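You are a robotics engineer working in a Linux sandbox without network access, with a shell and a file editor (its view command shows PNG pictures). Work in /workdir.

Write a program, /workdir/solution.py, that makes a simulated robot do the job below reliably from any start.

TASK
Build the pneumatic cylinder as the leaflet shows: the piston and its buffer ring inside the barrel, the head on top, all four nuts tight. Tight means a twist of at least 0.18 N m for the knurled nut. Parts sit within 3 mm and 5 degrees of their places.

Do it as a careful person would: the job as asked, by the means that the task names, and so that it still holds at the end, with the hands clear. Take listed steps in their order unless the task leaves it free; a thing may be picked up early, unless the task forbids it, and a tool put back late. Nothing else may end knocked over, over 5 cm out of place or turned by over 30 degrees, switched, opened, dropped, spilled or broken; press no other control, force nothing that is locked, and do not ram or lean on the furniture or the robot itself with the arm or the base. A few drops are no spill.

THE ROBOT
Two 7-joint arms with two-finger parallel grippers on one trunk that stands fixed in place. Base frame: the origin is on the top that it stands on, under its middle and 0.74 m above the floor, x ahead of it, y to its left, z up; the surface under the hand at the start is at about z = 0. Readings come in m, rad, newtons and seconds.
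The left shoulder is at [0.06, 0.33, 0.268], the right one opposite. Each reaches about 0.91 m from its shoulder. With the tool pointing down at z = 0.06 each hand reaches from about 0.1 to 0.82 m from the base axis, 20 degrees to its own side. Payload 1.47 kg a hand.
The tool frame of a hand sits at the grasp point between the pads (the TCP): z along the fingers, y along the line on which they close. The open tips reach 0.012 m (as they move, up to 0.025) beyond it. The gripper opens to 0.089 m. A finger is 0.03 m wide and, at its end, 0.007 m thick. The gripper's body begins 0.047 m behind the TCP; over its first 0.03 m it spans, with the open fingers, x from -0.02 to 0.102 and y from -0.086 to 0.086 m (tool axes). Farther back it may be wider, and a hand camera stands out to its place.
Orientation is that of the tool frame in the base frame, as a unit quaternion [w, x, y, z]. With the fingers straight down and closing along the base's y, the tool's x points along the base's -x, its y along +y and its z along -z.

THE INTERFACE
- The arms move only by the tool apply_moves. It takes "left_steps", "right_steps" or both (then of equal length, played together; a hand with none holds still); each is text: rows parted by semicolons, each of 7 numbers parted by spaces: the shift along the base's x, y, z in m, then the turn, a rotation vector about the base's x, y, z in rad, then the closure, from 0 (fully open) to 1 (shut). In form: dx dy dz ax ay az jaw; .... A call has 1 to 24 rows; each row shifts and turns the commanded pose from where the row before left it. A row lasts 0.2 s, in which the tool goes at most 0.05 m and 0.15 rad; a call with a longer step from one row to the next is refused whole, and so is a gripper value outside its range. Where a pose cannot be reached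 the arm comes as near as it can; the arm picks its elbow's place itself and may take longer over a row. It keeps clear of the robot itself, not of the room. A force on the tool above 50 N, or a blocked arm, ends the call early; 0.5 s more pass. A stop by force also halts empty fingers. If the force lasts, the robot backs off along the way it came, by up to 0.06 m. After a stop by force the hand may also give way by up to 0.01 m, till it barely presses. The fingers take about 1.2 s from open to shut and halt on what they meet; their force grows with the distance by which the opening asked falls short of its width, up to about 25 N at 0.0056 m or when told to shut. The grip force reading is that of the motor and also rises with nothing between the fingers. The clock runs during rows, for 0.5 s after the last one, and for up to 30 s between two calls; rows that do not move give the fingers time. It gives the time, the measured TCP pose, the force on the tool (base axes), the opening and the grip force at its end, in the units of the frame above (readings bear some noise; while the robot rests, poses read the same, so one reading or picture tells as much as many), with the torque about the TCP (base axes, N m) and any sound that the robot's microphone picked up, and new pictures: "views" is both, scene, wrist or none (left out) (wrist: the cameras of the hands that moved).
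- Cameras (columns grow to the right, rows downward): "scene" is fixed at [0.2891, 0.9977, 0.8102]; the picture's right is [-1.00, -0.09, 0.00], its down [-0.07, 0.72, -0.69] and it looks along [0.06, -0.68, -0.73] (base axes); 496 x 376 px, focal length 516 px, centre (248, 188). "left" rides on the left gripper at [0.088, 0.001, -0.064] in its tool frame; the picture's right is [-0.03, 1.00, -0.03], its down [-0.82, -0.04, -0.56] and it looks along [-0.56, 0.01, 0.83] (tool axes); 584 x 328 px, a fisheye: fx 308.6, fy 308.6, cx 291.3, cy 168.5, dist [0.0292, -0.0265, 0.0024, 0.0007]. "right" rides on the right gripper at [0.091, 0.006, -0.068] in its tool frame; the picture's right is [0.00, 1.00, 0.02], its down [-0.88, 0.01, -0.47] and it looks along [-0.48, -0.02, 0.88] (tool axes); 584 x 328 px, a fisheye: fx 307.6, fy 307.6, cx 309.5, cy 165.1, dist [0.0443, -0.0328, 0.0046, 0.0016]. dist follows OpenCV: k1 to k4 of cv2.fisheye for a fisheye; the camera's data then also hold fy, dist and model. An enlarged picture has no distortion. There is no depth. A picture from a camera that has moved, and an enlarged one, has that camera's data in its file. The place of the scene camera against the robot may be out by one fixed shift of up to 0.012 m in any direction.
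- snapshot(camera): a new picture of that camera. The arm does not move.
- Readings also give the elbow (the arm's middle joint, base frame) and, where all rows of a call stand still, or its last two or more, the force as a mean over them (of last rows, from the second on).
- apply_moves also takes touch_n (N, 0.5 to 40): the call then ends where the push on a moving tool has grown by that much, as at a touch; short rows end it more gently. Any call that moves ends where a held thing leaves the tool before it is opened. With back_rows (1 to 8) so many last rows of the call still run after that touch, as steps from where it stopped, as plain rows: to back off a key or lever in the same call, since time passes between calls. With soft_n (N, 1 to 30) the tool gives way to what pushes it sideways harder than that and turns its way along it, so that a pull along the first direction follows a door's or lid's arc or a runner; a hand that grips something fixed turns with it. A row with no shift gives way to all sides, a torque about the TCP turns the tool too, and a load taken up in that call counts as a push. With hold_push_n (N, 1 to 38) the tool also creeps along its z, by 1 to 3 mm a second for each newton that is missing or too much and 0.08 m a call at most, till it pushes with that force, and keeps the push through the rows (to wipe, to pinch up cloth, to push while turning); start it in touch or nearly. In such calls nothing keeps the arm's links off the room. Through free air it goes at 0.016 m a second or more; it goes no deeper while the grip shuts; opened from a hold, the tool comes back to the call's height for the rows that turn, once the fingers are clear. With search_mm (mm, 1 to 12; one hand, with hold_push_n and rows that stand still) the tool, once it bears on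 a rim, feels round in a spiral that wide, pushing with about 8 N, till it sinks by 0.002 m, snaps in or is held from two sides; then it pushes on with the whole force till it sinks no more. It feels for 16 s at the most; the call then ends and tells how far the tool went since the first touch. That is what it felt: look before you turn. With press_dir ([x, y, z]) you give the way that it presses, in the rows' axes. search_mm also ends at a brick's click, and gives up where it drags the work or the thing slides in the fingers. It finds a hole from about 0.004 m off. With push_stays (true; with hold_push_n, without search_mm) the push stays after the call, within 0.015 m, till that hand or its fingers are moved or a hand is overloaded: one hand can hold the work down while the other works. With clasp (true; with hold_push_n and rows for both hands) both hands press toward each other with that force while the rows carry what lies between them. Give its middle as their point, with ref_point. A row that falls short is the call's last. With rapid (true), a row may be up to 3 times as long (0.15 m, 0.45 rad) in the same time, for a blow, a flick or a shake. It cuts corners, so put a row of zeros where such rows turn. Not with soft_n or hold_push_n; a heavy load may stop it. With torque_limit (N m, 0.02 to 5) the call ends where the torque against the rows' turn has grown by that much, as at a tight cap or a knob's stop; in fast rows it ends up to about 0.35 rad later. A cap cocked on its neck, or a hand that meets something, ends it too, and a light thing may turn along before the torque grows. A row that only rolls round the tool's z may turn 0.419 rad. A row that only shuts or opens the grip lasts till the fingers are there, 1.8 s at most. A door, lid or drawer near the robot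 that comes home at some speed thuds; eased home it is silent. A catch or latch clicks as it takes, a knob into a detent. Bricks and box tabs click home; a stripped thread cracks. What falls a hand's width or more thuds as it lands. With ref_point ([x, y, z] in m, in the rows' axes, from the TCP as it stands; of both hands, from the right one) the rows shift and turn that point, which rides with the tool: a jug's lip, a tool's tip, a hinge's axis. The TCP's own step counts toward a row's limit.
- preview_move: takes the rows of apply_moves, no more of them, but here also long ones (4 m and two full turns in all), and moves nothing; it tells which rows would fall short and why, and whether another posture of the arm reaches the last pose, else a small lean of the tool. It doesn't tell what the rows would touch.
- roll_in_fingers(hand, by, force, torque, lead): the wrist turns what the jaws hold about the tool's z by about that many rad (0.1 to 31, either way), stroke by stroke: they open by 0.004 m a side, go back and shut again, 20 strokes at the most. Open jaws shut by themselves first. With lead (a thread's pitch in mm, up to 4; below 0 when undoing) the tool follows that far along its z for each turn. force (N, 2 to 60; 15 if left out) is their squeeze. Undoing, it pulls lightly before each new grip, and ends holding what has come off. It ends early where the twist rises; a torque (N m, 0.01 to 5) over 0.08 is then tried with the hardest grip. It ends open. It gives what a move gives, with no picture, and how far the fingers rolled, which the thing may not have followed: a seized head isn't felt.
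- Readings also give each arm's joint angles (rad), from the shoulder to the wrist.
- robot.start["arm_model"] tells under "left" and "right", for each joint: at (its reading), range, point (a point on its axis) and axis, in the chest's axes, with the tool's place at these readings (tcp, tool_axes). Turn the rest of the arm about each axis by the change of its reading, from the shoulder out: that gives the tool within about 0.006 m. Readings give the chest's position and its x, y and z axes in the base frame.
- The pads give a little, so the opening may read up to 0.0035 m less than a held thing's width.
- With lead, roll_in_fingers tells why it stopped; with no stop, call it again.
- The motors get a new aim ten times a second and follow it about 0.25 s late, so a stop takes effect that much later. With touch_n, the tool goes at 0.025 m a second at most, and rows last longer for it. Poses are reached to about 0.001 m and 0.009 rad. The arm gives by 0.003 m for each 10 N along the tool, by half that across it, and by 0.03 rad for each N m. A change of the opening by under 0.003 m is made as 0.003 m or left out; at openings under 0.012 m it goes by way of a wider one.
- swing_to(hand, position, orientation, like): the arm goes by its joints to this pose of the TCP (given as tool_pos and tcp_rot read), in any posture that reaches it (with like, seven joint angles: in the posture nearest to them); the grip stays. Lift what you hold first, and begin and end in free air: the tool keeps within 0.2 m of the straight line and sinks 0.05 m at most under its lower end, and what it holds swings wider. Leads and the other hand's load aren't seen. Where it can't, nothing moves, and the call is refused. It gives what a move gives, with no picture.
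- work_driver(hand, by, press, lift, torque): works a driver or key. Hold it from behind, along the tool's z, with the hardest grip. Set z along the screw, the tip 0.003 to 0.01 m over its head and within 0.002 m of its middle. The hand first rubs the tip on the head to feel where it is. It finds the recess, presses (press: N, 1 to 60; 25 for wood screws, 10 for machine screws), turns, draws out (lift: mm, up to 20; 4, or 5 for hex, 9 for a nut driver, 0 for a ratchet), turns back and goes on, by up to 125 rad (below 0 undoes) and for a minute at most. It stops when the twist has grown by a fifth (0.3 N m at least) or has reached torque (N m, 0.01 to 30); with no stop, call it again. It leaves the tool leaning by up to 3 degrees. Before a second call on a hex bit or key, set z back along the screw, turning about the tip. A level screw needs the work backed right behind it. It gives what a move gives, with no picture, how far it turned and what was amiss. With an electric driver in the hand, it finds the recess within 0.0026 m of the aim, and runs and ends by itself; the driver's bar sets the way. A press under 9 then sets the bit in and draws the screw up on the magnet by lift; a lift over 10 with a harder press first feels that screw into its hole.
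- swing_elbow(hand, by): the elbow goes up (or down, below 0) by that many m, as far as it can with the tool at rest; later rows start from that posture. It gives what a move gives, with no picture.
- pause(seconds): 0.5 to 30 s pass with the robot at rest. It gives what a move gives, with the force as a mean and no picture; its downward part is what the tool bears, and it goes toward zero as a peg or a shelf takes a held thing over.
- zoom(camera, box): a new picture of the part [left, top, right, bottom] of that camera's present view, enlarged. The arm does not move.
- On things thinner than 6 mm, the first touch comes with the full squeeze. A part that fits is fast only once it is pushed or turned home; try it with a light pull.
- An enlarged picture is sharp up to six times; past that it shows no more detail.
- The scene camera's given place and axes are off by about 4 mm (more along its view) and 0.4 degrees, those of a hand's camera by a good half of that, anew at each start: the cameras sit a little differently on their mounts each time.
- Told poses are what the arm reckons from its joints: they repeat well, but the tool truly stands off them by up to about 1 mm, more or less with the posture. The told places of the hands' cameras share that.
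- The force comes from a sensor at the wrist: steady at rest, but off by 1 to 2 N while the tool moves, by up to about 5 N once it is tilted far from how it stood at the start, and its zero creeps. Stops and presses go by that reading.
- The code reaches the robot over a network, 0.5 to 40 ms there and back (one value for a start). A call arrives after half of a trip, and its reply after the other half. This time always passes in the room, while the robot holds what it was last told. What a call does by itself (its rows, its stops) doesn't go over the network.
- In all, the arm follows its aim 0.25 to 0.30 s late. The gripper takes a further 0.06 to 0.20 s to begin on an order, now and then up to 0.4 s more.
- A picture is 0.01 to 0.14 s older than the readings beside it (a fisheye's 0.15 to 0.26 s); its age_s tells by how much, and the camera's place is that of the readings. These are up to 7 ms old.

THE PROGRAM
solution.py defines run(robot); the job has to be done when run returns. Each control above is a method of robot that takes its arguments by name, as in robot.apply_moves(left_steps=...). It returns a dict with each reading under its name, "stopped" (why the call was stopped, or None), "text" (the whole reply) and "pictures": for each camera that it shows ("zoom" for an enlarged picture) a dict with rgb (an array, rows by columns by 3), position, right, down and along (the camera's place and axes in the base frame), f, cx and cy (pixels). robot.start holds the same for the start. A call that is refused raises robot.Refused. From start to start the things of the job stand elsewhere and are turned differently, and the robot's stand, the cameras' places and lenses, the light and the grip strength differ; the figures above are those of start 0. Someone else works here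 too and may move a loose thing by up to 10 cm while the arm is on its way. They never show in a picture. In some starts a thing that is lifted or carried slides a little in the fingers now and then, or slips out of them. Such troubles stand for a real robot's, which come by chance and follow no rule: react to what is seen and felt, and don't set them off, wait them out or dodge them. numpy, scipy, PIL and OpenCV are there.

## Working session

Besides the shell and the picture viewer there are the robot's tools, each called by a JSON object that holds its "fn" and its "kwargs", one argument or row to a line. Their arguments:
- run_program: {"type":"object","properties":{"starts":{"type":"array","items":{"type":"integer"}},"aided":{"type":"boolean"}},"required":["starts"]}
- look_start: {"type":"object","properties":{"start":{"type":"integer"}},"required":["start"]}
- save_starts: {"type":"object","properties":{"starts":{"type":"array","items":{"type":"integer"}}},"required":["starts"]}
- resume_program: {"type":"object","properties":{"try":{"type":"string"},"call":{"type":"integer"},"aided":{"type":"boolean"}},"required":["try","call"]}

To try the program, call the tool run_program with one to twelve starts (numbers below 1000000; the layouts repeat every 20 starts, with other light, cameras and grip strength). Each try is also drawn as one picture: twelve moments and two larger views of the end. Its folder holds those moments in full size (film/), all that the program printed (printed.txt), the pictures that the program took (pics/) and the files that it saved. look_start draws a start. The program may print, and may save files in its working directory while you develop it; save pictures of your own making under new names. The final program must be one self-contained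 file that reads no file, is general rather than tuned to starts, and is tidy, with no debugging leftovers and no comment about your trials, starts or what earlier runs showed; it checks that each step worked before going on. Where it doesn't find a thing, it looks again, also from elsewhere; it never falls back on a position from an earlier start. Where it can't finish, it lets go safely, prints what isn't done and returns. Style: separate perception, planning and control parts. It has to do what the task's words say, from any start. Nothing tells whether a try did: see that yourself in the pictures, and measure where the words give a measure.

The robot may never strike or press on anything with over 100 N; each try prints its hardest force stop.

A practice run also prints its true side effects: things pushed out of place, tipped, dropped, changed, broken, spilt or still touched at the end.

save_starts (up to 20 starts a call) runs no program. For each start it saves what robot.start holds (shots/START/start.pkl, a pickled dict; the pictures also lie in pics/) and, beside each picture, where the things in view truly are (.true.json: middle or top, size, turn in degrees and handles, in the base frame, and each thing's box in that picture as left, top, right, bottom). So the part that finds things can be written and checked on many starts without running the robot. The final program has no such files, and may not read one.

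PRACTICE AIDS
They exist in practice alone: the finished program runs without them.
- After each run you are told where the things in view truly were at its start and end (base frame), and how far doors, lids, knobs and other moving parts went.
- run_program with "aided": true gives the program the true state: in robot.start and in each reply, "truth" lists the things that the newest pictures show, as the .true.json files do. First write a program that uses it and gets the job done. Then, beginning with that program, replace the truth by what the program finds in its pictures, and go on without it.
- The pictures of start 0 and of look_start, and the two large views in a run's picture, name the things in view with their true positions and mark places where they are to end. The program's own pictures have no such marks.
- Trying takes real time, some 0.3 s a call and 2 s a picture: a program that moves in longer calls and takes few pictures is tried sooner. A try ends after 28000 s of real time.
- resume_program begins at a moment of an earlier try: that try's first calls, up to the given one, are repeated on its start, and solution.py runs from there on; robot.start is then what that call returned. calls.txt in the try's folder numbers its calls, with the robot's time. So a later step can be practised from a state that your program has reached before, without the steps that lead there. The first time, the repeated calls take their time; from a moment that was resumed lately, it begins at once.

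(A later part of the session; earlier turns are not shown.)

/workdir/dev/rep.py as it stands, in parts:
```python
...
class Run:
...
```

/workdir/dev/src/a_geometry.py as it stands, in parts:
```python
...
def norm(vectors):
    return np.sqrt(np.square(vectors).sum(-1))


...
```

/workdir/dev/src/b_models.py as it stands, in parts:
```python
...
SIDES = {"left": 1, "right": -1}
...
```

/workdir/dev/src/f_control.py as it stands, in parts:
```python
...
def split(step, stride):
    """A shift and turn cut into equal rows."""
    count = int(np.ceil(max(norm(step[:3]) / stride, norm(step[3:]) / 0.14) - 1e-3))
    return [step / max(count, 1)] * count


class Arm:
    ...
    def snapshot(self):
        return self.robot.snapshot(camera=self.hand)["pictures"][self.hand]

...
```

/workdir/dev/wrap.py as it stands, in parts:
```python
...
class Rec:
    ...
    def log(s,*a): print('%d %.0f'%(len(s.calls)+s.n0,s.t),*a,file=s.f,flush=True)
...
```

```bash
cd /workdir; cat > dev/ctx.sh <<'E'
#!/bin/bash
# ctx.sh run pattern before after [max]
grep -m ${5:-1} -B $3 -A $4 -E "$2" /workdir/runs/${1/:/_start}/log.txt | sed -E 's/STOP stopped in row ([0-9]+) \([a-z ]+\): (.{22}).*/STOP \1 \2/; s/ +/ /g' | cut -c1-165
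E
chmod +x dev/ctx.sh; dev/ctx.sh 023:8 "> screw 0.27" 0 48;  echo; dev/ctx.sh 023:13 "MISHAP a nut" 22 0
```

```text
342 679 > screw 0.27 4
344 686 mv l 24 d 80.2 -530.6 -242.2 -> 340.0 -10.4 177.8 h1.044 p0.030 j7 1.43 F 0.4 -0.4 0.5 T 0.03 g 88.8 
345 687 mv l 4 d -26.4 -34.2 -3.9 -> 314.2 -44.3 174.5 h1.098 p-0.003 j7 1.54 F 0.2 -0.3 0.2 T 0.03 g 88.8 
345 687 approach the nut: left cost 2.27 pitch 0.00
346 689 mv l 1 d 0.0 0.0 0.0 -> 314.2 -44.2 174.4 h1.098 p-0.003 j7 1.54 F 0.1 -0.2 0.3 T 0.02 g 30.5 
347 689 confirm base[338.1 -71.1 -6.7 y87.0 t0.0] moved -0.6 0.4 -0.3 score 0.81
348 690 mv l 1 d 0.0 0.0 -18.2 -> 314.2 -44.1 156.2 h1.098 p0.001 j7 1.53 F 0.4 -0.2 0.3 T 0.03 g 30.5 
349 692 mv l 8 d 0.0 0.0 -22.0 touch_n=4 -> 314.0 -44.4 133.7 h1.098 p-0.002 j7 1.51 F 0.2 0.1 0.4 T 0.03 g 30.5 
350 693 mv l 1 d 0.0 0.0 0.0 -> 313.8 -44.3 133.7 h1.098 p-0.002 j7 1.51 F -0.8 0.1 0.3 T 0.05 g 24.8 
351 694 mv l 10 d 0.0 0.0 0.0 torque_limit=0.12 -> 313.9 -44.2 133.6 h-0.526 p0.001 j7 0.17 F -0.3 0.3 1.0 T -0.1 g 24.0 STOP 5 the torque grew by the
352 696 mv l 1 d 0.0 0.0 0.0 -> 314.0 -44.2 133.6 h-0.518 p0.001 j7 0.17 F 0.0 -0.2 0.6 T 0.03 g 30.5 
353 698 mv l 7 d 0.0 0.0 0.0 -> 313.9 -44.3 133.5 h1.106 p0.004 j7 1.51 F 0.3 -0.3 0.0 T 0.02 g 30.5 
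354 699 mv l 1 d 0.0 0.0 0.0 -> 313.7 -44.3 133.4 h1.106 p0.004 j7 1.51 F -0.4 0.3 0.2 T -0.01 g 24.3 
355 700 mv l 2 d 0.0 0.0 0.0 -> 314.0 -44.3 133.4 h0.914 p0.004 j7 1.34 F 1.3 -0.7 0.5 T 0.18 g 24.0 
356 701 mv l 2 d 0.0 0.0 0.0 -> 314.0 -44.4 133.4 h0.719 p0.005 j7 1.18 F 0.8 -0.5 0.2 T 0.22 g 24.3 
357 702 mv l 2 d 0.0 0.0 0.0 -> 313.9 -44.4 133.3 h0.524 p0.005 j7 1.02 F 0.5 0.4 0.7 T 0.21 g 24.8 
358 702 mv l 2 d 0.0 0.0 0.0 -> 314.2 -44.0 133.3 h0.323 p0.004 j7 0.85 F 0.5 -1.1 -0.1 T 0.11 g 24.3 
359 704 mv l 2 d 0.0 0.0 0.0 -> 314.6 -43.8 133.3 h0.130 p0.006 j7 0.69 F 1.1 -0.7 0.1 T 0.22 g 24.3 
360 705 mv l 2 d 0.0 0.0 0.0 -> 314.0 -44.0 133.1 h-0.076 p-0.000 j7 0.53 F -2.6 -0.2 0.1 T 0.07 g 24.8 
361 706 mv l 2 d 0.0 0.0 0.0 -> 315.2 -43.8 133.4 h-0.275 p0.008 j7 0.36 F -0.4 -1.3 0.2 T -0.01 g 24.3 
362 707 mv l 2 d 0.0 0.0 0.0 -> 315.5 -44.0 133.7 h-0.466 p0.001 j7 0.20 F 0.8 -1.6 -0.1 T 0.19 g 24.3 
363 708 mv l 2 d 0.0 0.0 0.0 -> 315.1 -44.2 134.0 h-0.664 p-0.000 j7 0.04 F 0.3 -0.7 0.0 T 0.16 g 24.8 
364 709 mv l 2 d 0.0 0.0 0.0 -> 314.7 -44.3 134.3 h-0.865 p0.000 j7 -0.11 F -0.4 -0.4 0.1 T 0.06 g 24.0 
365 711 mv l 2 d 0.0 0.0 0.0 -> 315.0 -44.7 134.4 h-1.057 p0.004 j7 -0.28 F 0.9 -0.6 2.6 T 0.18 g 24.8 
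366 712 mv l 2 d 0.0 0.0 0.0 -> 314.2 -43.4 133.8 h-1.257 p0.003 j7 -0.46 F 1.0 -0.5 2.4 T 0.15 g 24.8 
367 712 mv l 2 d 0.0 0.0 0.0 -> 314.3 -43.2 133.6 h-1.455 p-0.002 j7 -0.65 F -0.1 2.5 1.3 T 0.14 g 24.0 
368 714 mv l 2 d 0.0 0.0 0.0 -> 314.4 -43.5 133.5 h-1.649 p-0.002 j7 -0.83 F -0.3 -0.7 0.4 T 0.14 g 24.8 
369 714 mv l 2 d 0.0 0.0 0.0 -> 314.4 -43.5 133.5 h-1.855 p0.001 j7 -1.03 F 0.4 -0.8 -0.1 T 0.09 g 24.8 
370 715 mv l 2 d 0.0 0.0 0.0 -> 314.3 -43.5 133.4 h-2.043 p0.002 j7 -1.21 F 0.8 0.0 -0.1 T 0.18 g 24.3 
371 716 mv l 2 d 0.0 0.0 0.0 -> 314.3 -43.6 133.3 h-2.250 p0.001 j7 -1.41 F -0.2 -0.5 0.2 T 0.16 g 24.8 
372 717 mv l 2 d 0.0 0.0 0.0 -> 314.3 -43.6 133.5 h-2.452 p0.001 j7 -1.61 F -0.1 0.2 0.3 T 0.01 g 24.3 
373 718 mv l 2 d 0.0 0.0 0.0 -> 314.5 -43.4 133.5 h-2.639 p0.000 j7 -1.79 F -0.7 0.3 1.1 T 0.26 g 24.3 
374 719 mv l 2 d 0.0 0.0 0.0 -> 314.4 -43.5 133.4 h-2.841 p-0.000 j7 -1.98 F 1.0 1.5 0.3 T 0.1 g 24.8 
375 720 mv l 2 d 0.0 0.0 0.0 -> 313.8 -43.6 133.3 h-3.044 p-0.000 j7 -2.17 F 0.4 1.1 1.2 T 0.02 g 24.3 
376 721 mv l 1 d 0.0 0.0 0.0 -> 314.5 -43.9 133.6 h-3.044 p0.006 j7 -2.19 F 0.2 -0.4 0.7 T 0.03 g 31.3 
377 722 mv l 3 d 0.0 0.0 40.9 -> 314.3 -44.2 174.7 h-3.044 p0.004 j7 -2.09 F 0.1 -0.1 0.2 T 0.03 g 31.3 
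377 722 > screw 0.27 7
379 728 mv l 24 d 35.0 -1.7 3.7 -> 349.8 -46.2 178.0 h-0.134 p0.000 j7 0.61 F 0.1 -0.1 -0.1 T 0.02 g 31.3 
380 731 mv l 13 d 15.9 -0.8 -4.2 -> 365.0 -46.6 173.9 h1.187 p-0.003 j7 1.71 F 0.1 -0.7 0.4 T 0.03 g 31.3 
380 731 approach the nut: left cost 1.13 pitch 0.00
381 732 mv l 1 d 0.0 0.0 0.0 -> 365.1 -46.7 174.0 h1.187 p-0.003 j7 1.71 F 0.0 -0.7 0.4 T 0.03 g 31.3 
382 732 confirm base[337.9 -71.6 -6.9 y86.4 t0.0] moved -0.2 -0.4 -0.2 score 0.77
383 733 mv l 1 d 0.0 -0.7 -18.0 -> 366.0 -48.2 155.9 h1.187 p-0.008 j7 1.68 F -0.2 -0.1 0.2 T 0.03 g 31.3 
384 734 mv l 1 d -0.7 0.8 0.0 -> 365.1 -47.3 155.9 h1.187 p-0.003 j7 1.69 F 0.4 -0.5 0.0 T 0.03 g 31.3 
385 734 mv l 1 d 0.0 0.0 0.0 -> 365.0 -47.3 155.8 h1.187 p-0.003 j7 1.69 F 0.3 -0.5 0.1 T 0.03 g 31.3 
386 736 mv l 8 d 0.0 0.0 -21.8 touch_n=4 -> 364.5 -46.8 134.5 h1.189 p-0.002 j7 1.66 F 0.0 -0.5 0.1 T 0.02 g 31.3 
387 738 mv l 1 d 0.0 0.0 0.0 -> 365.6 -47.1 134.6 h1.188 p0.001 j7 1.66 F 3.5 -0.6 0.1 T 0.03 g 24.8 
388 739 mv l 10 d 0.0 0.0 0.0 torque_limit=0.12 -> 364.4 -47.0 134.1 h-0.241 p-0.000 j7 0.40 F 0.1 0.5 0.5 T -0.05 g 24.0 STOP 5 the torque grew by the
389 740 mv l 1 d 0.0 0.0 0.0 -> 365.3 -47.5 134.2 h-0.233 p-0.000 j7 0.41 F 0.2 -0.1 0.3 T 0.02 g 30.5 

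334 625 mv l 2 d 0.0 0.0 0.0 -> 261.1 -104.1 150.3 h0.545 p0.006 j7 1.84 F 1.4 -0.1 0.3 T 0.12 g 27.2 
335 626 mv l 2 d 0.0 0.0 0.0 -> 261.0 -104.5 150.4 h0.344 p-0.004 j7 1.64 F -1.5 -0.6 0.3 T -0.04 g 27.5 
336 627 mv l 2 d 0.0 0.0 0.0 -> 260.9 -104.8 150.7 h0.146 p-0.004 j7 1.45 F 0.4 -2.8 0.3 T 0.09 g 26.9 
337 628 mv l 2 d 0.0 0.0 0.0 -> 260.9 -104.9 150.9 h-0.052 p-0.002 j7 1.27 F -0.2 -3.0 0.5 T 0.09 g 27.5 
338 629 mv l 2 d 0.0 0.0 0.0 -> 260.1 -104.9 150.9 h-0.249 p0.001 j7 1.08 F 0.5 -2.7 0.1 T -0.06 g 27.2 
339 630 mv l 2 d 0.0 0.0 0.0 -> 260.2 -105.0 150.9 h-0.439 p-0.003 j7 0.91 F 0.2 -3.4 0.2 T 0.21 g 27.2 
340 631 mv l 2 d 0.0 0.0 0.0 -> 259.6 -104.9 150.9 h-0.647 p-0.001 j7 0.72 F -1.3 -3.1 0.1 T 0.06 g 27.5 
341 632 mv l 2 d 0.0 0.0 0.0 -> 259.4 -104.9 150.8 h-0.847 p-0.006 j7 0.55 F -3.3 -0.8 0.9 T -0.02 g 26.9 
342 633 mv l 2 d 0.0 0.0 0.0 -> 259.4 -104.6 150.8 h-1.036 p-0.001 j7 0.38 F -3.0 -0.7 0.3 T 0.1 g 27.2 
343 634 mv l 2 d 0.0 0.0 0.0 -> 259.6 -104.9 150.7 h-1.240 p-0.003 j7 0.20 F -3.2 -1.3 0.4 T -0.01 g 27.5 
344 635 mv l 2 d 0.0 0.0 0.0 -> 259.7 -104.1 150.6 h-1.436 p0.001 j7 0.03 F -3.0 -0.5 0.7 T 0.1 g 26.9 
345 636 mv l 2 d 0.0 0.0 0.0 -> 260.1 -103.9 150.3 h-1.636 p0.002 j7 -0.13 F -4.2 -0.9 1.1 T 0.07 g 27.5 
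346 637 mv l 2 d 0.0 0.0 0.0 -> 260.3 -103.6 150.1 h-1.832 p-0.001 j7 -0.30 F -2.6 -0.3 0.5 T -0.07 g 27.2 
347 638 mv l 2 d 0.0 0.0 0.0 -> 260.8 -103.6 149.9 h-2.022 p-0.001 j7 -0.46 F -1.0 2.7 0.8 T 0.14 g 27.2 
348 639 mv l 2 d 0.0 0.0 0.0 -> 260.8 -103.8 149.7 h-2.226 p-0.002 j7 -0.63 F -0.5 0.4 0.5 T 0.0 g 27.5 
349 640 mv l 2 d 0.0 0.0 0.0 -> 260.6 -103.9 149.7 h-2.424 p-0.000 j7 -0.79 F -1.2 -1.3 0.4 T -0.05 g 26.9 
350 641 mv l 2 d 0.0 0.0 0.0 -> 261.0 -104.1 149.6 h-2.616 p0.002 j7 -0.96 F -1.1 0.0 0.2 T 0.1 g 27.5 
351 642 mv l 2 d 0.0 0.0 0.0 -> 260.7 -104.1 149.8 h-2.816 p-0.002 j7 -1.13 F 1.7 -0.1 0.0 T -0.03 g 27.5 
352 643 mv l 2 d 0.0 0.0 0.0 -> 260.6 -104.6 149.9 h-3.012 p0.000 j7 -1.31 F -0.4 -2.4 0.3 T 0.14 g 26.9 
353 644 mv l 2 d 0.0 0.0 0.0 -> 260.8 -104.9 150.0 h3.068 p-0.002 j7 -1.48 F 0.0 -3.4 0.5 T 0.06 g 27.5 
354 645 mv l 1 d 0.0 0.0 0.0 -> 260.6 -104.1 150.1 h3.068 p0.000 j7 -1.48 F -0.2 0.3 0.4 T 0.0 g 34.8 
355 646 mv l 3 d 0.0 0.0 39.9 -> 260.2 -103.7 190.7 h3.068 p0.000 j7 -1.52 F -0.4 0.4 0.0 T 0.0 g 34.8 
355 646 MISHAP a nut does not come tight
```

```bash
cd /workdir; dev/ctx.sh 023:13 "> screw 0.27" 0 18; for s in 1 2 8 13; do echo "== $s"; sed -n '/> screw 0.27/,$p' runs/023_start$s/log.txt | awk '/> screw/{printf "\n%s: ",$1} /mv [lr] 2 d 0.0 0.0 0.0/{for(i=1;i<NF;i++) if($i=="T") printf "%d ",$(i+1)*100}'; echo; done; python - <<'E'
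import sys;sys.path.insert(0,'dev')
from rep import *
for s in (1,2,8,11,12,13):
    r=Run('023:%d'%s);print(s,[max(c['reply'].get(h+'_finger_force',0) for c in r.calls.values()) for h in SIDES])
E
```

```text
320 604 > screw 0.27 4
322 610 mv l 24 d 169.2 -399.4 -177.2 -> 429.0 119.5 243.5 h0.597 p0.163 j7 1.14 F -0.6 0.3 0.3 T -0.01 g 88.7 
323 613 mv l 13 d -169.4 -225.6 -53.0 -> 259.3 -106.1 190.1 h0.934 p0.004 j7 2.17 F -0.6 0.3 0.3 T 0.0 g 88.7 
323 613 approach the nut: left cost 2.36 pitch 0.00
324 615 mv l 1 d 0.0 0.0 0.0 -> 259.3 -105.9 190.0 h0.934 p0.004 j7 2.17 F -0.7 0.4 0.5 T 0.0 g 32.8 
325 615 confirm base[250.1 -143.9 -2.2 y32.3 t0.0] moved -0.7 0.7 0.4 score 0.75
326 616 mv l 1 d 0.0 1.3 -17.6 -> 259.6 -104.8 172.3 h0.934 p0.004 j7 2.19 F -0.8 0.1 0.1 T 0.0 g 32.8 
327 618 mv l 8 d 0.0 0.0 -21.9 touch_n=4 -> 260.3 -104.7 150.6 h0.934 p0.004 j7 2.22 F -0.8 0.2 0.4 T 0.01 g 32.8 
328 619 mv l 1 d 0.0 0.0 0.0 -> 259.9 -104.3 150.1 h0.934 p0.004 j7 2.22 F -2.1 1.2 0.5 T -0.01 g 27.5 
329 620 mv l 10 d 0.0 0.0 0.0 torque_limit=0.12 -> 260.3 -104.4 150.2 h0.624 p-0.003 j7 1.92 F -0.2 -1.1 0.1 T 0.05 g 27.2 STOP 3 the torque grew by the
330 621 mv l 1 d 0.0 0.0 0.0 -> 260.3 -104.3 150.2 h0.628 p-0.001 j7 1.92 F -0.3 0.2 0.3 T 0.0 g 32.5 
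331 622 mv l 4 d 0.0 0.0 0.0 -> 260.2 -104.3 149.9 h0.935 p-0.001 j7 2.21 F -0.7 0.0 0.4 T 0.0 g 32.5 
332 624 mv l 1 d 0.0 0.0 0.0 -> 259.9 -104.1 149.5 h0.935 p-0.001 j7 2.21 F -0.6 0.8 0.3 T -0.02 g 27.5 
333 624 mv l 2 d 0.0 0.0 0.0 -> 260.4 -104.1 150.0 h0.736 p-0.001 j7 2.02 F -1.4 1.5 0.0 T -0.11 g 26.9 
334 625 mv l 2 d 0.0 0.0 0.0 -> 261.1 -104.1 150.3 h0.545 p0.006 j7 1.84 F 1.4 -0.1 0.3 T 0.12 g 27.2 
335 626 mv l 2 d 0.0 0.0 0.0 -> 261.0 -104.5 150.4 h0.344 p-0.004 j7 1.64 F -1.5 -0.6 0.3 T -0.04 g 27.5 
336 627 mv l 2 d 0.0 0.0 0.0 -> 260.9 -104.8 150.7 h0.146 p-0.004 j7 1.45 F 0.4 -2.8 0.3 T 0.09 g 26.9 
337 628 mv l 2 d 0.0 0.0 0.0 -> 260.9 -104.9 150.9 h-0.052 p-0.002 j7 1.27 F -0.2 -3.0 0.5 T 0.09 g 27.5 
338 629 mv l 2 d 0.0 0.0 0.0 -> 260.1 -104.9 150.9 h-0.249 p0.001 j7 1.08 F 0.5 -2.7 0.1 T -0.06 g 27.2 
== 1

312: 13 19 16 8 28 
330: 11 19 32 
362: 24 30 
416: 31 
== 2

356: 12 12 22 15 2 23 17 2 21 16 7 18 14 2 18 15 -1 23 18 1 22 
392: 2 9 5 4 7 13 15 18 17 4 7 14 5 2 16 14 10 20 3 21 16 
445: 17 12 7 17 19 7 17 16 4 18 14 12 14 9 14 22 1 22 16 0 20 
503: 11 5 7 8 23 13 15 12 21 9 20 18 -1 21 9 15 22 13 18 17 8 
537: 9 5 28 
== 8

342: 18 22 21 11 22 7 -1 19 16 6 18 15 14 14 9 18 16 1 26 10 2 
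377: 18 14 -2 17 22 12 9 18 10 13 25 10 20 10 2 23 9 11 16 8 26 
431: 8 10 -2 17 23 27 
452: 3 13 21 26 12 1 14 10 14 19 7 20 6 3 23 13 10 21 10 14 18 
== 13

320: -11 12 -4 9 9 -6 21 6 -2 10 -1 10 7 -7 14 0 -5 10 -3 14 6 
375: -8 10 -4 8 7 -7 18 3 -6 13 -4 13 12 -8 13 -2 -5 9 -5 9 5 
431: -9 13 -5 9 5 -7 17 0 -7 7 -4 8 6 -9 17 0 -7 9 -4 10 7 
1 [28.5, 28.4]
2 [28.8, 28.7]
8 [28.6, 28.8]
11 [28.5, 0.2]
12 [28.7, 0.3]
13 [24.6, 24.6]
```

```bash
cd /workdir; cat > dev/m3.py <<'E'
def main(rec):
    R=rec.r;h='left';p0=np.array(R.start[h+'_tool_pos'])
    def yaw():
        T=R.snapshot(camera=h)['truth'];n=min([t for t in T if 'nut' in t['name']],key=lambda t:norm(np.array(t['centre'])[:2]-p0[:2]))
        return n['yaw'],[t['yaw'] for t in T if 'head' in t['name']]
    def mv(s,**k):
        r=R.apply_moves(**{h+'_steps':s},**k);return r
    print(yaw());j0=R.start[h+'_joint angles'][6]
    for lim in (.1,.15,.2,.25,.3,.35,.4,.5,.6):
        r=mv(';'.join(['0 0 0 0 0 -0.125 1']*24),torque_limit=lim);d=j0-r[h+'_joint angles'][6]
        print(lim,'turned %.2f'%d,bool(r['stopped']),r[h+'_torque'][2],yaw(),[l for l in r['text'].split('\n') if 'heard' in l])
        mv(';'.join(['0 0 0 0 0 0 .62']+['0 0 0 0 0 %f .62'%(d/9)]*9+['0 0 0 0 0 0 1']))
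E
python dev/build.py dev dev/m3.py
```

```text
1851 lines
```

{"fn": "resume_program", "kwargs": {
  "try": "023_start13",
  "call": 328,
  "aided": true
}}

```text
start 13: the program ran to its end; ended at 692 s after 28 calls; force stops 0; side effects: ac base is still touched; ac nut1 is still touched; picture: runs/024_start13/film.png
truly, at the start (base frame, m): cylinder base middle [0.357, -0.109, 0.055], turned 114.0 degrees; cylinder barrel middle [0.136, 0.117, 0.033], turned 56.0 degrees; piston middle [0.482, -0.274, 0.052], turned -145.0 degrees; buffer ring middle [0.368, -0.004, 0.004], turned 134.0 degrees; cylinder head middle [0.187, 0.004, 0.013], turned 70.0 degrees; knurled nut middle [0.291, -0.317, 0.01], turned 130.0 degrees; knurled nut middle [0.39, -0.197, 0.01], turned 129.0 degrees; knurled nut middle [0.57, -0.306, 0.01], turned -23.0 degrees; knurled nut middle [0.367, -0.328, 0.01], turned -175.0 degrees; cylinder leaflet middle [0.58, 0.004, 0.12], turned -47.0 degrees
truly, at the end (base frame, m): cylinder base middle [0.256, -0.153, 0.055], turned 31.0 degrees; cylinder barrel middle [0.251, -0.144, 0.057], turned 11.0 degrees; piston middle [0.251, -0.144, 0.081], turned -131.0 degrees; buffer ring middle [0.252, -0.144, 0.05], turned 89.0 degrees; cylinder head middle [0.251, -0.144, 0.105], turned 31.0 degrees; knurled nut middle [0.29, -0.154, 0.12], turned 19.0 degrees; knurled nut middle [0.261, -0.105, 0.12], turned 173.0 degrees; knurled nut middle [0.241, -0.184, 0.121], turned 10.0 degrees; knurled nut middle [0.212, -0.135, 0.121], turned -93.0 degrees; cylinder leaflet middle [0.58, 0.004, 0.12], turned -47.0 degrees
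(175.0, [32.0])
0.1 turned 0.05 True -0.05 (175.0, [32.0]) []
0.15 turned 0.25 True -0.01 (175.0, [32.0]) []
0.2 turned 0.26 True 0.02 (175.0, [32.0]) []
0.25 turned 0.29 True 0.06 (175.0, [32.0]) []
0.3 turned 0.32 True 0.11 (174.0, [32.0]) []
0.35 turned 2.75 False 0.15 (174.0, [31.0]) []
0.4 turned 2.98 False -0.02 (173.0, [31.0]) []
0.5 turned 3.01 False -0.02 (173.0, [31.0]) []
0.6 turned 3.01 False -0.04 (173.0, [31.0]) []
```

```bash
cd /workdir; grep -E "torque_limit|> screw|confirm base" runs/023_start13/log.txt | sed -n 8,32p | sed -E 's/STOP stopped in row ([0-9]+).*/STOP \1/; s/ +/ /g; s/d 0.0 0.0 0.0 torque_limit=0.12//' | cut -c1-130;  cat > dev/m3.py <<'E'
def main(rec):
    R=rec.r;h='left';p0=np.array(R.start[h+'_tool_pos'])
    def yaw():
        T=R.snapshot(camera=h)['truth'];n=min([t for t in T if 'nut' in t['name']],key=lambda t:norm(np.array(t['centre'])[:2]-p0[:2]))
        return n['yaw'],[t['yaw'] for t in T if 'head' in t['name']]
    def mv(s,**k):
        r=R.apply_moves(**{h+'_steps':s},**k);return r
    print(yaw());j0=R.start[h+'_joint angles'][6]
    def go(d,lim):
        r=mv(';'.join(['0 0 0 0 0 %f 1'%(d/12)]*12),torque_limit=lim);d=j0-r[h+'_joint angles'][6]
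        print(lim,'turned %.2f'%d,bool(r['stopped']),r[h+'_torque'][2],yaw(),[l for l in r['text'].split('\n') if 'heard' in l])
        mv(';'.join(['0 0 0 0 0 0 .62']+['0 0 0 0 0 %f .62'%(d/9)]*9+['0 0 0 0 0 0 1']))
    j0=mv(';'.join(['0 0 0 0 0 0 .62']+['0 0 0 0 0 -.4 .62']*4+['0 0 0 0 0 0 1']))[h+'_joint angles'][6]
    for lim in (.15,.2,.25,.3,.35,.5,.5): go(1.5,lim)
    for lim in (.05,.08,.1,.12,.15,.18,.2,.22,.25,.28,.3,.35,.4): go(-1.5,lim)
    for tq in (.25,.4):
        r=R.roll_in_fingers(hand=h,by=3,force=60,torque=tq);print(r['text'].split('chest axes')[1][60:],r[h+'_joint angles'][6]-j0,yaw())
E
python dev/build.py dev dev/m3.py
```

```text
123 175 confirm base[264.4 -149.7 -2.3 y53.5 t0.0] moved -0.2 0.0 0.0 score 0.74
128 182 confirm base[264.4 -149.9 -2.5 y53.5 t0.0] moved 0.0 -0.2 -0.1 score 0.69
141 197 confirm base[264.4 -149.6 -2.4 y53.5 t0.0] moved 0.1 0.2 0.1 score 0.75
147 208 confirm base[264.6 -149.5 -2.6 y53.5 t0.0] moved 0.2 0.2 -0.2 score 0.90
162 230 confirm base[264.2 -149.5 -2.7 y53.6 t0.0] moved -0.4 -0.1 -0.1 score 0.84
167 238 mv r 10  -> 257.2 -109.5 150.9 h-1.497 p-0.006 j7 1.64 F -0.9 -0.5 -3.2 T 0.0 g 27.2 
170 241 confirm base[263.4 -148.3 -2.0 y53.6 t0.0] moved -0.8 1.2 0.7 score 0.88
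170 241 > screw 36.0 0.12 4
175 251 confirm base[263.3 -148.2 -2.5 y53.8 t0.0] moved -0.1 0.1 -0.5 score 0.80
179 259 mv r 10  -> 256.6 -107.8 149.6 h-1.230 p0.003 j7 1.49 F -0.1 0.5 0.5 T -0.02 g 27.2 
180 266 mv r 22  -> 256.6 -108.0 149.8 h-1.233 p-0.002 j7 1.50 F 0.5 0.2 -2.1 T 0.0 g 26.9 
181 273 mv r 23  -> 257.0 -107.7 150.9 h-1.240 p0.000 j7 1.50 F -1.0 2.1 0.2 T 0.02 g 26.9 
182 279 mv r 23  -> 257.0 -108.0 151.3 h-1.227 p0.001 j7 1.50 F -0.5 2.1 0.2 T 0.02 g 26.9 
183 286 mv r 23 d 0.0 0.0 -1.2 torque_limit=0.12 -> 257.1 -108.4 149.9 h-1.228 p-0.001 j7 1.49 F 0.2 -0.4 0.0 T -0.03 g 26.9 
184 294 mv r 22  -> 256.7 -108.6 148.6 h-1.233 p0.004 j7 1.50 F 0.5 0.5 0.0 T 0.01 g 27.2 
185 300 mv r 24 d 0.0 0.0 1.5 torque_limit=0.12 -> 256.8 -108.1 151.2 h-1.234 p0.003 j7 1.51 F 1.0 0.9 -0.1 T 0.04 g 27.2 
186 306 mv r 24 d 0.0 0.0 -1.1 torque_limit=0.12 -> 257.3 -109.1 150.8 h1.812 p0.004 j7 -1.16 F -1.8 0.3 1.6 T -0.11 g 26.9 STOP 1
204 336 confirm base[260.6 -149.0 -2.6 y51.2 t0.0] moved -2.8 -0.8 -0.0 score 0.33
211 340 confirm base[251.6 -149.4 -2.5 y37.9 t0.0] moved 0.0 -0.4 -0.0 score 0.76
214 346 mv r 10  -> 210.4 -142.0 151.0 h-1.728 p0.003 j7 1.81 F -2.9 -0.2 -2.0 T 0.02 g 27.2 
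217 348 confirm base[250.4 -147.7 -2.1 y35.4 t0.0] moved -1.2 1.7 0.4 score 0.76
217 348 > screw 36.0 0.12 5
222 360 confirm base[250.0 -147.5 -2.0 y35.4 t0.0] moved -0.5 0.2 0.1 score 0.69
227 368 mv r 10  -> 210.2 -140.9 150.7 h-1.179 p-0.007 j7 1.42 F 0.0 -0.9 0.0 T 0.01 g 27.2 
228 375 mv r 23  -> 210.0 -140.5 150.5 h-1.179 p-0.006 j7 1.42 F 0.1 -0.8 0.1 T 0.0 g 26.9 
1856 lines
```

{"fn": "resume_program", "kwargs": {
  "try": "023_start13",
  "call": 328,
  "aided": true
}}

```text
start 13: the program ran to its end; ended at 757 s after 66 calls; force stops 0; side effects: ac base is still touched; picture: runs/025_start13/film.png
truly, at the start (base frame, m): cylinder base middle [0.357, -0.109, 0.055], turned 114.0 degrees; cylinder barrel middle [0.136, 0.117, 0.033], turned 56.0 degrees; piston middle [0.482, -0.274, 0.052], turned -145.0 degrees; buffer ring middle [0.368, -0.004, 0.004], turned 134.0 degrees; cylinder head middle [0.187, 0.004, 0.013], turned 70.0 degrees; knurled nut middle [0.291, -0.317, 0.01], turned 130.0 degrees; knurled nut middle [0.39, -0.197, 0.01], turned 129.0 degrees; knurled nut middle [0.57, -0.306, 0.01], turned -23.0 degrees; knurled nut middle [0.367, -0.328, 0.01], turned -175.0 degrees; cylinder leaflet middle [0.58, 0.004, 0.12], turned -47.0 degrees
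truly, at the end (base frame, m): cylinder base middle [0.256, -0.153, 0.055], turned 32.0 degrees; cylinder barrel middle [0.251, -0.144, 0.057], turned 12.0 degrees; piston middle [0.251, -0.144, 0.081], turned -131.0 degrees; buffer ring middle [0.251, -0.144, 0.05], turned 90.0 degrees; cylinder head middle [0.251, -0.144, 0.105], turned 32.0 degrees; knurled nut middle [0.29, -0.154, 0.12], turned 19.0 degrees; knurled nut middle [0.26, -0.105, 0.12], turned -179.0 degrees; knurled nut middle [0.241, -0.184, 0.121], turned 10.0 degrees; knurled nut middle [0.211, -0.136, 0.121], turned -92.0 degrees; cylinder leaflet middle [0.58, 0.004, 0.12], turned -47.0 degrees
(175.0, [32.0])
0.15 turned -0.03 True 0.04 (175.0, [32.0]) []
0.2 turned -0.30 True -0.07 (176.0, [32.0]) []
0.25 turned -0.31 True -0.05 (176.0, [32.0]) []
0.3 turned -0.32 True -0.07 (177.0, [32.0]) []
0.35 turned -1.43 False -0.21 (179.0, [32.0]) []
0.5 turned -1.50 False -0.24 (-179.0, [32.0]) []
0.5 turned -1.50 False -0.21 (-178.0, [33.0]) []
0.05 turned -0.08 True -0.16 (-178.0, [32.0]) []
0.08 turned 0.03 True -0.25 (-177.0, [32.0]) []
0.1 turned 0.12 True -0.13 (-177.0, [32.0]) []
0.12 turned 0.13 True -0.07 (-177.0, [32.0]) []
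0.15 turned 0.14 True -0.08 (-177.0, [32.0]) []
0.18 turned 0.15 True -0.12 (-177.0, [32.0]) []
0.2 turned 0.17 True -0.05 (-177.0, [32.0]) []
0.22 turned 0.19 True -0.03 (-177.0, [32.0]) []
0.25 turned 0.19 True -0.04 (-177.0, [32.0]) []
0.28 turned 0.21 True -0.02 (-178.0, [32.0]) []
0.3 turned 0.22 True 0.05 (-178.0, [32.0]) []
0.35 turned 1.37 False 0.14 (-178.0, [32.0]) []
0.4 turned 1.49 False 0.1 (-179.0, [32.0]) []
s rolled: 0.017
strokes: 2
stopped: the twist at the wrist rose to the torque asked for -0.22399999999999998 (-178.0, [32.0])
s rolled: 3.002
strokes: 2 -3.0389999999999997 (-179.0, [32.0])
```

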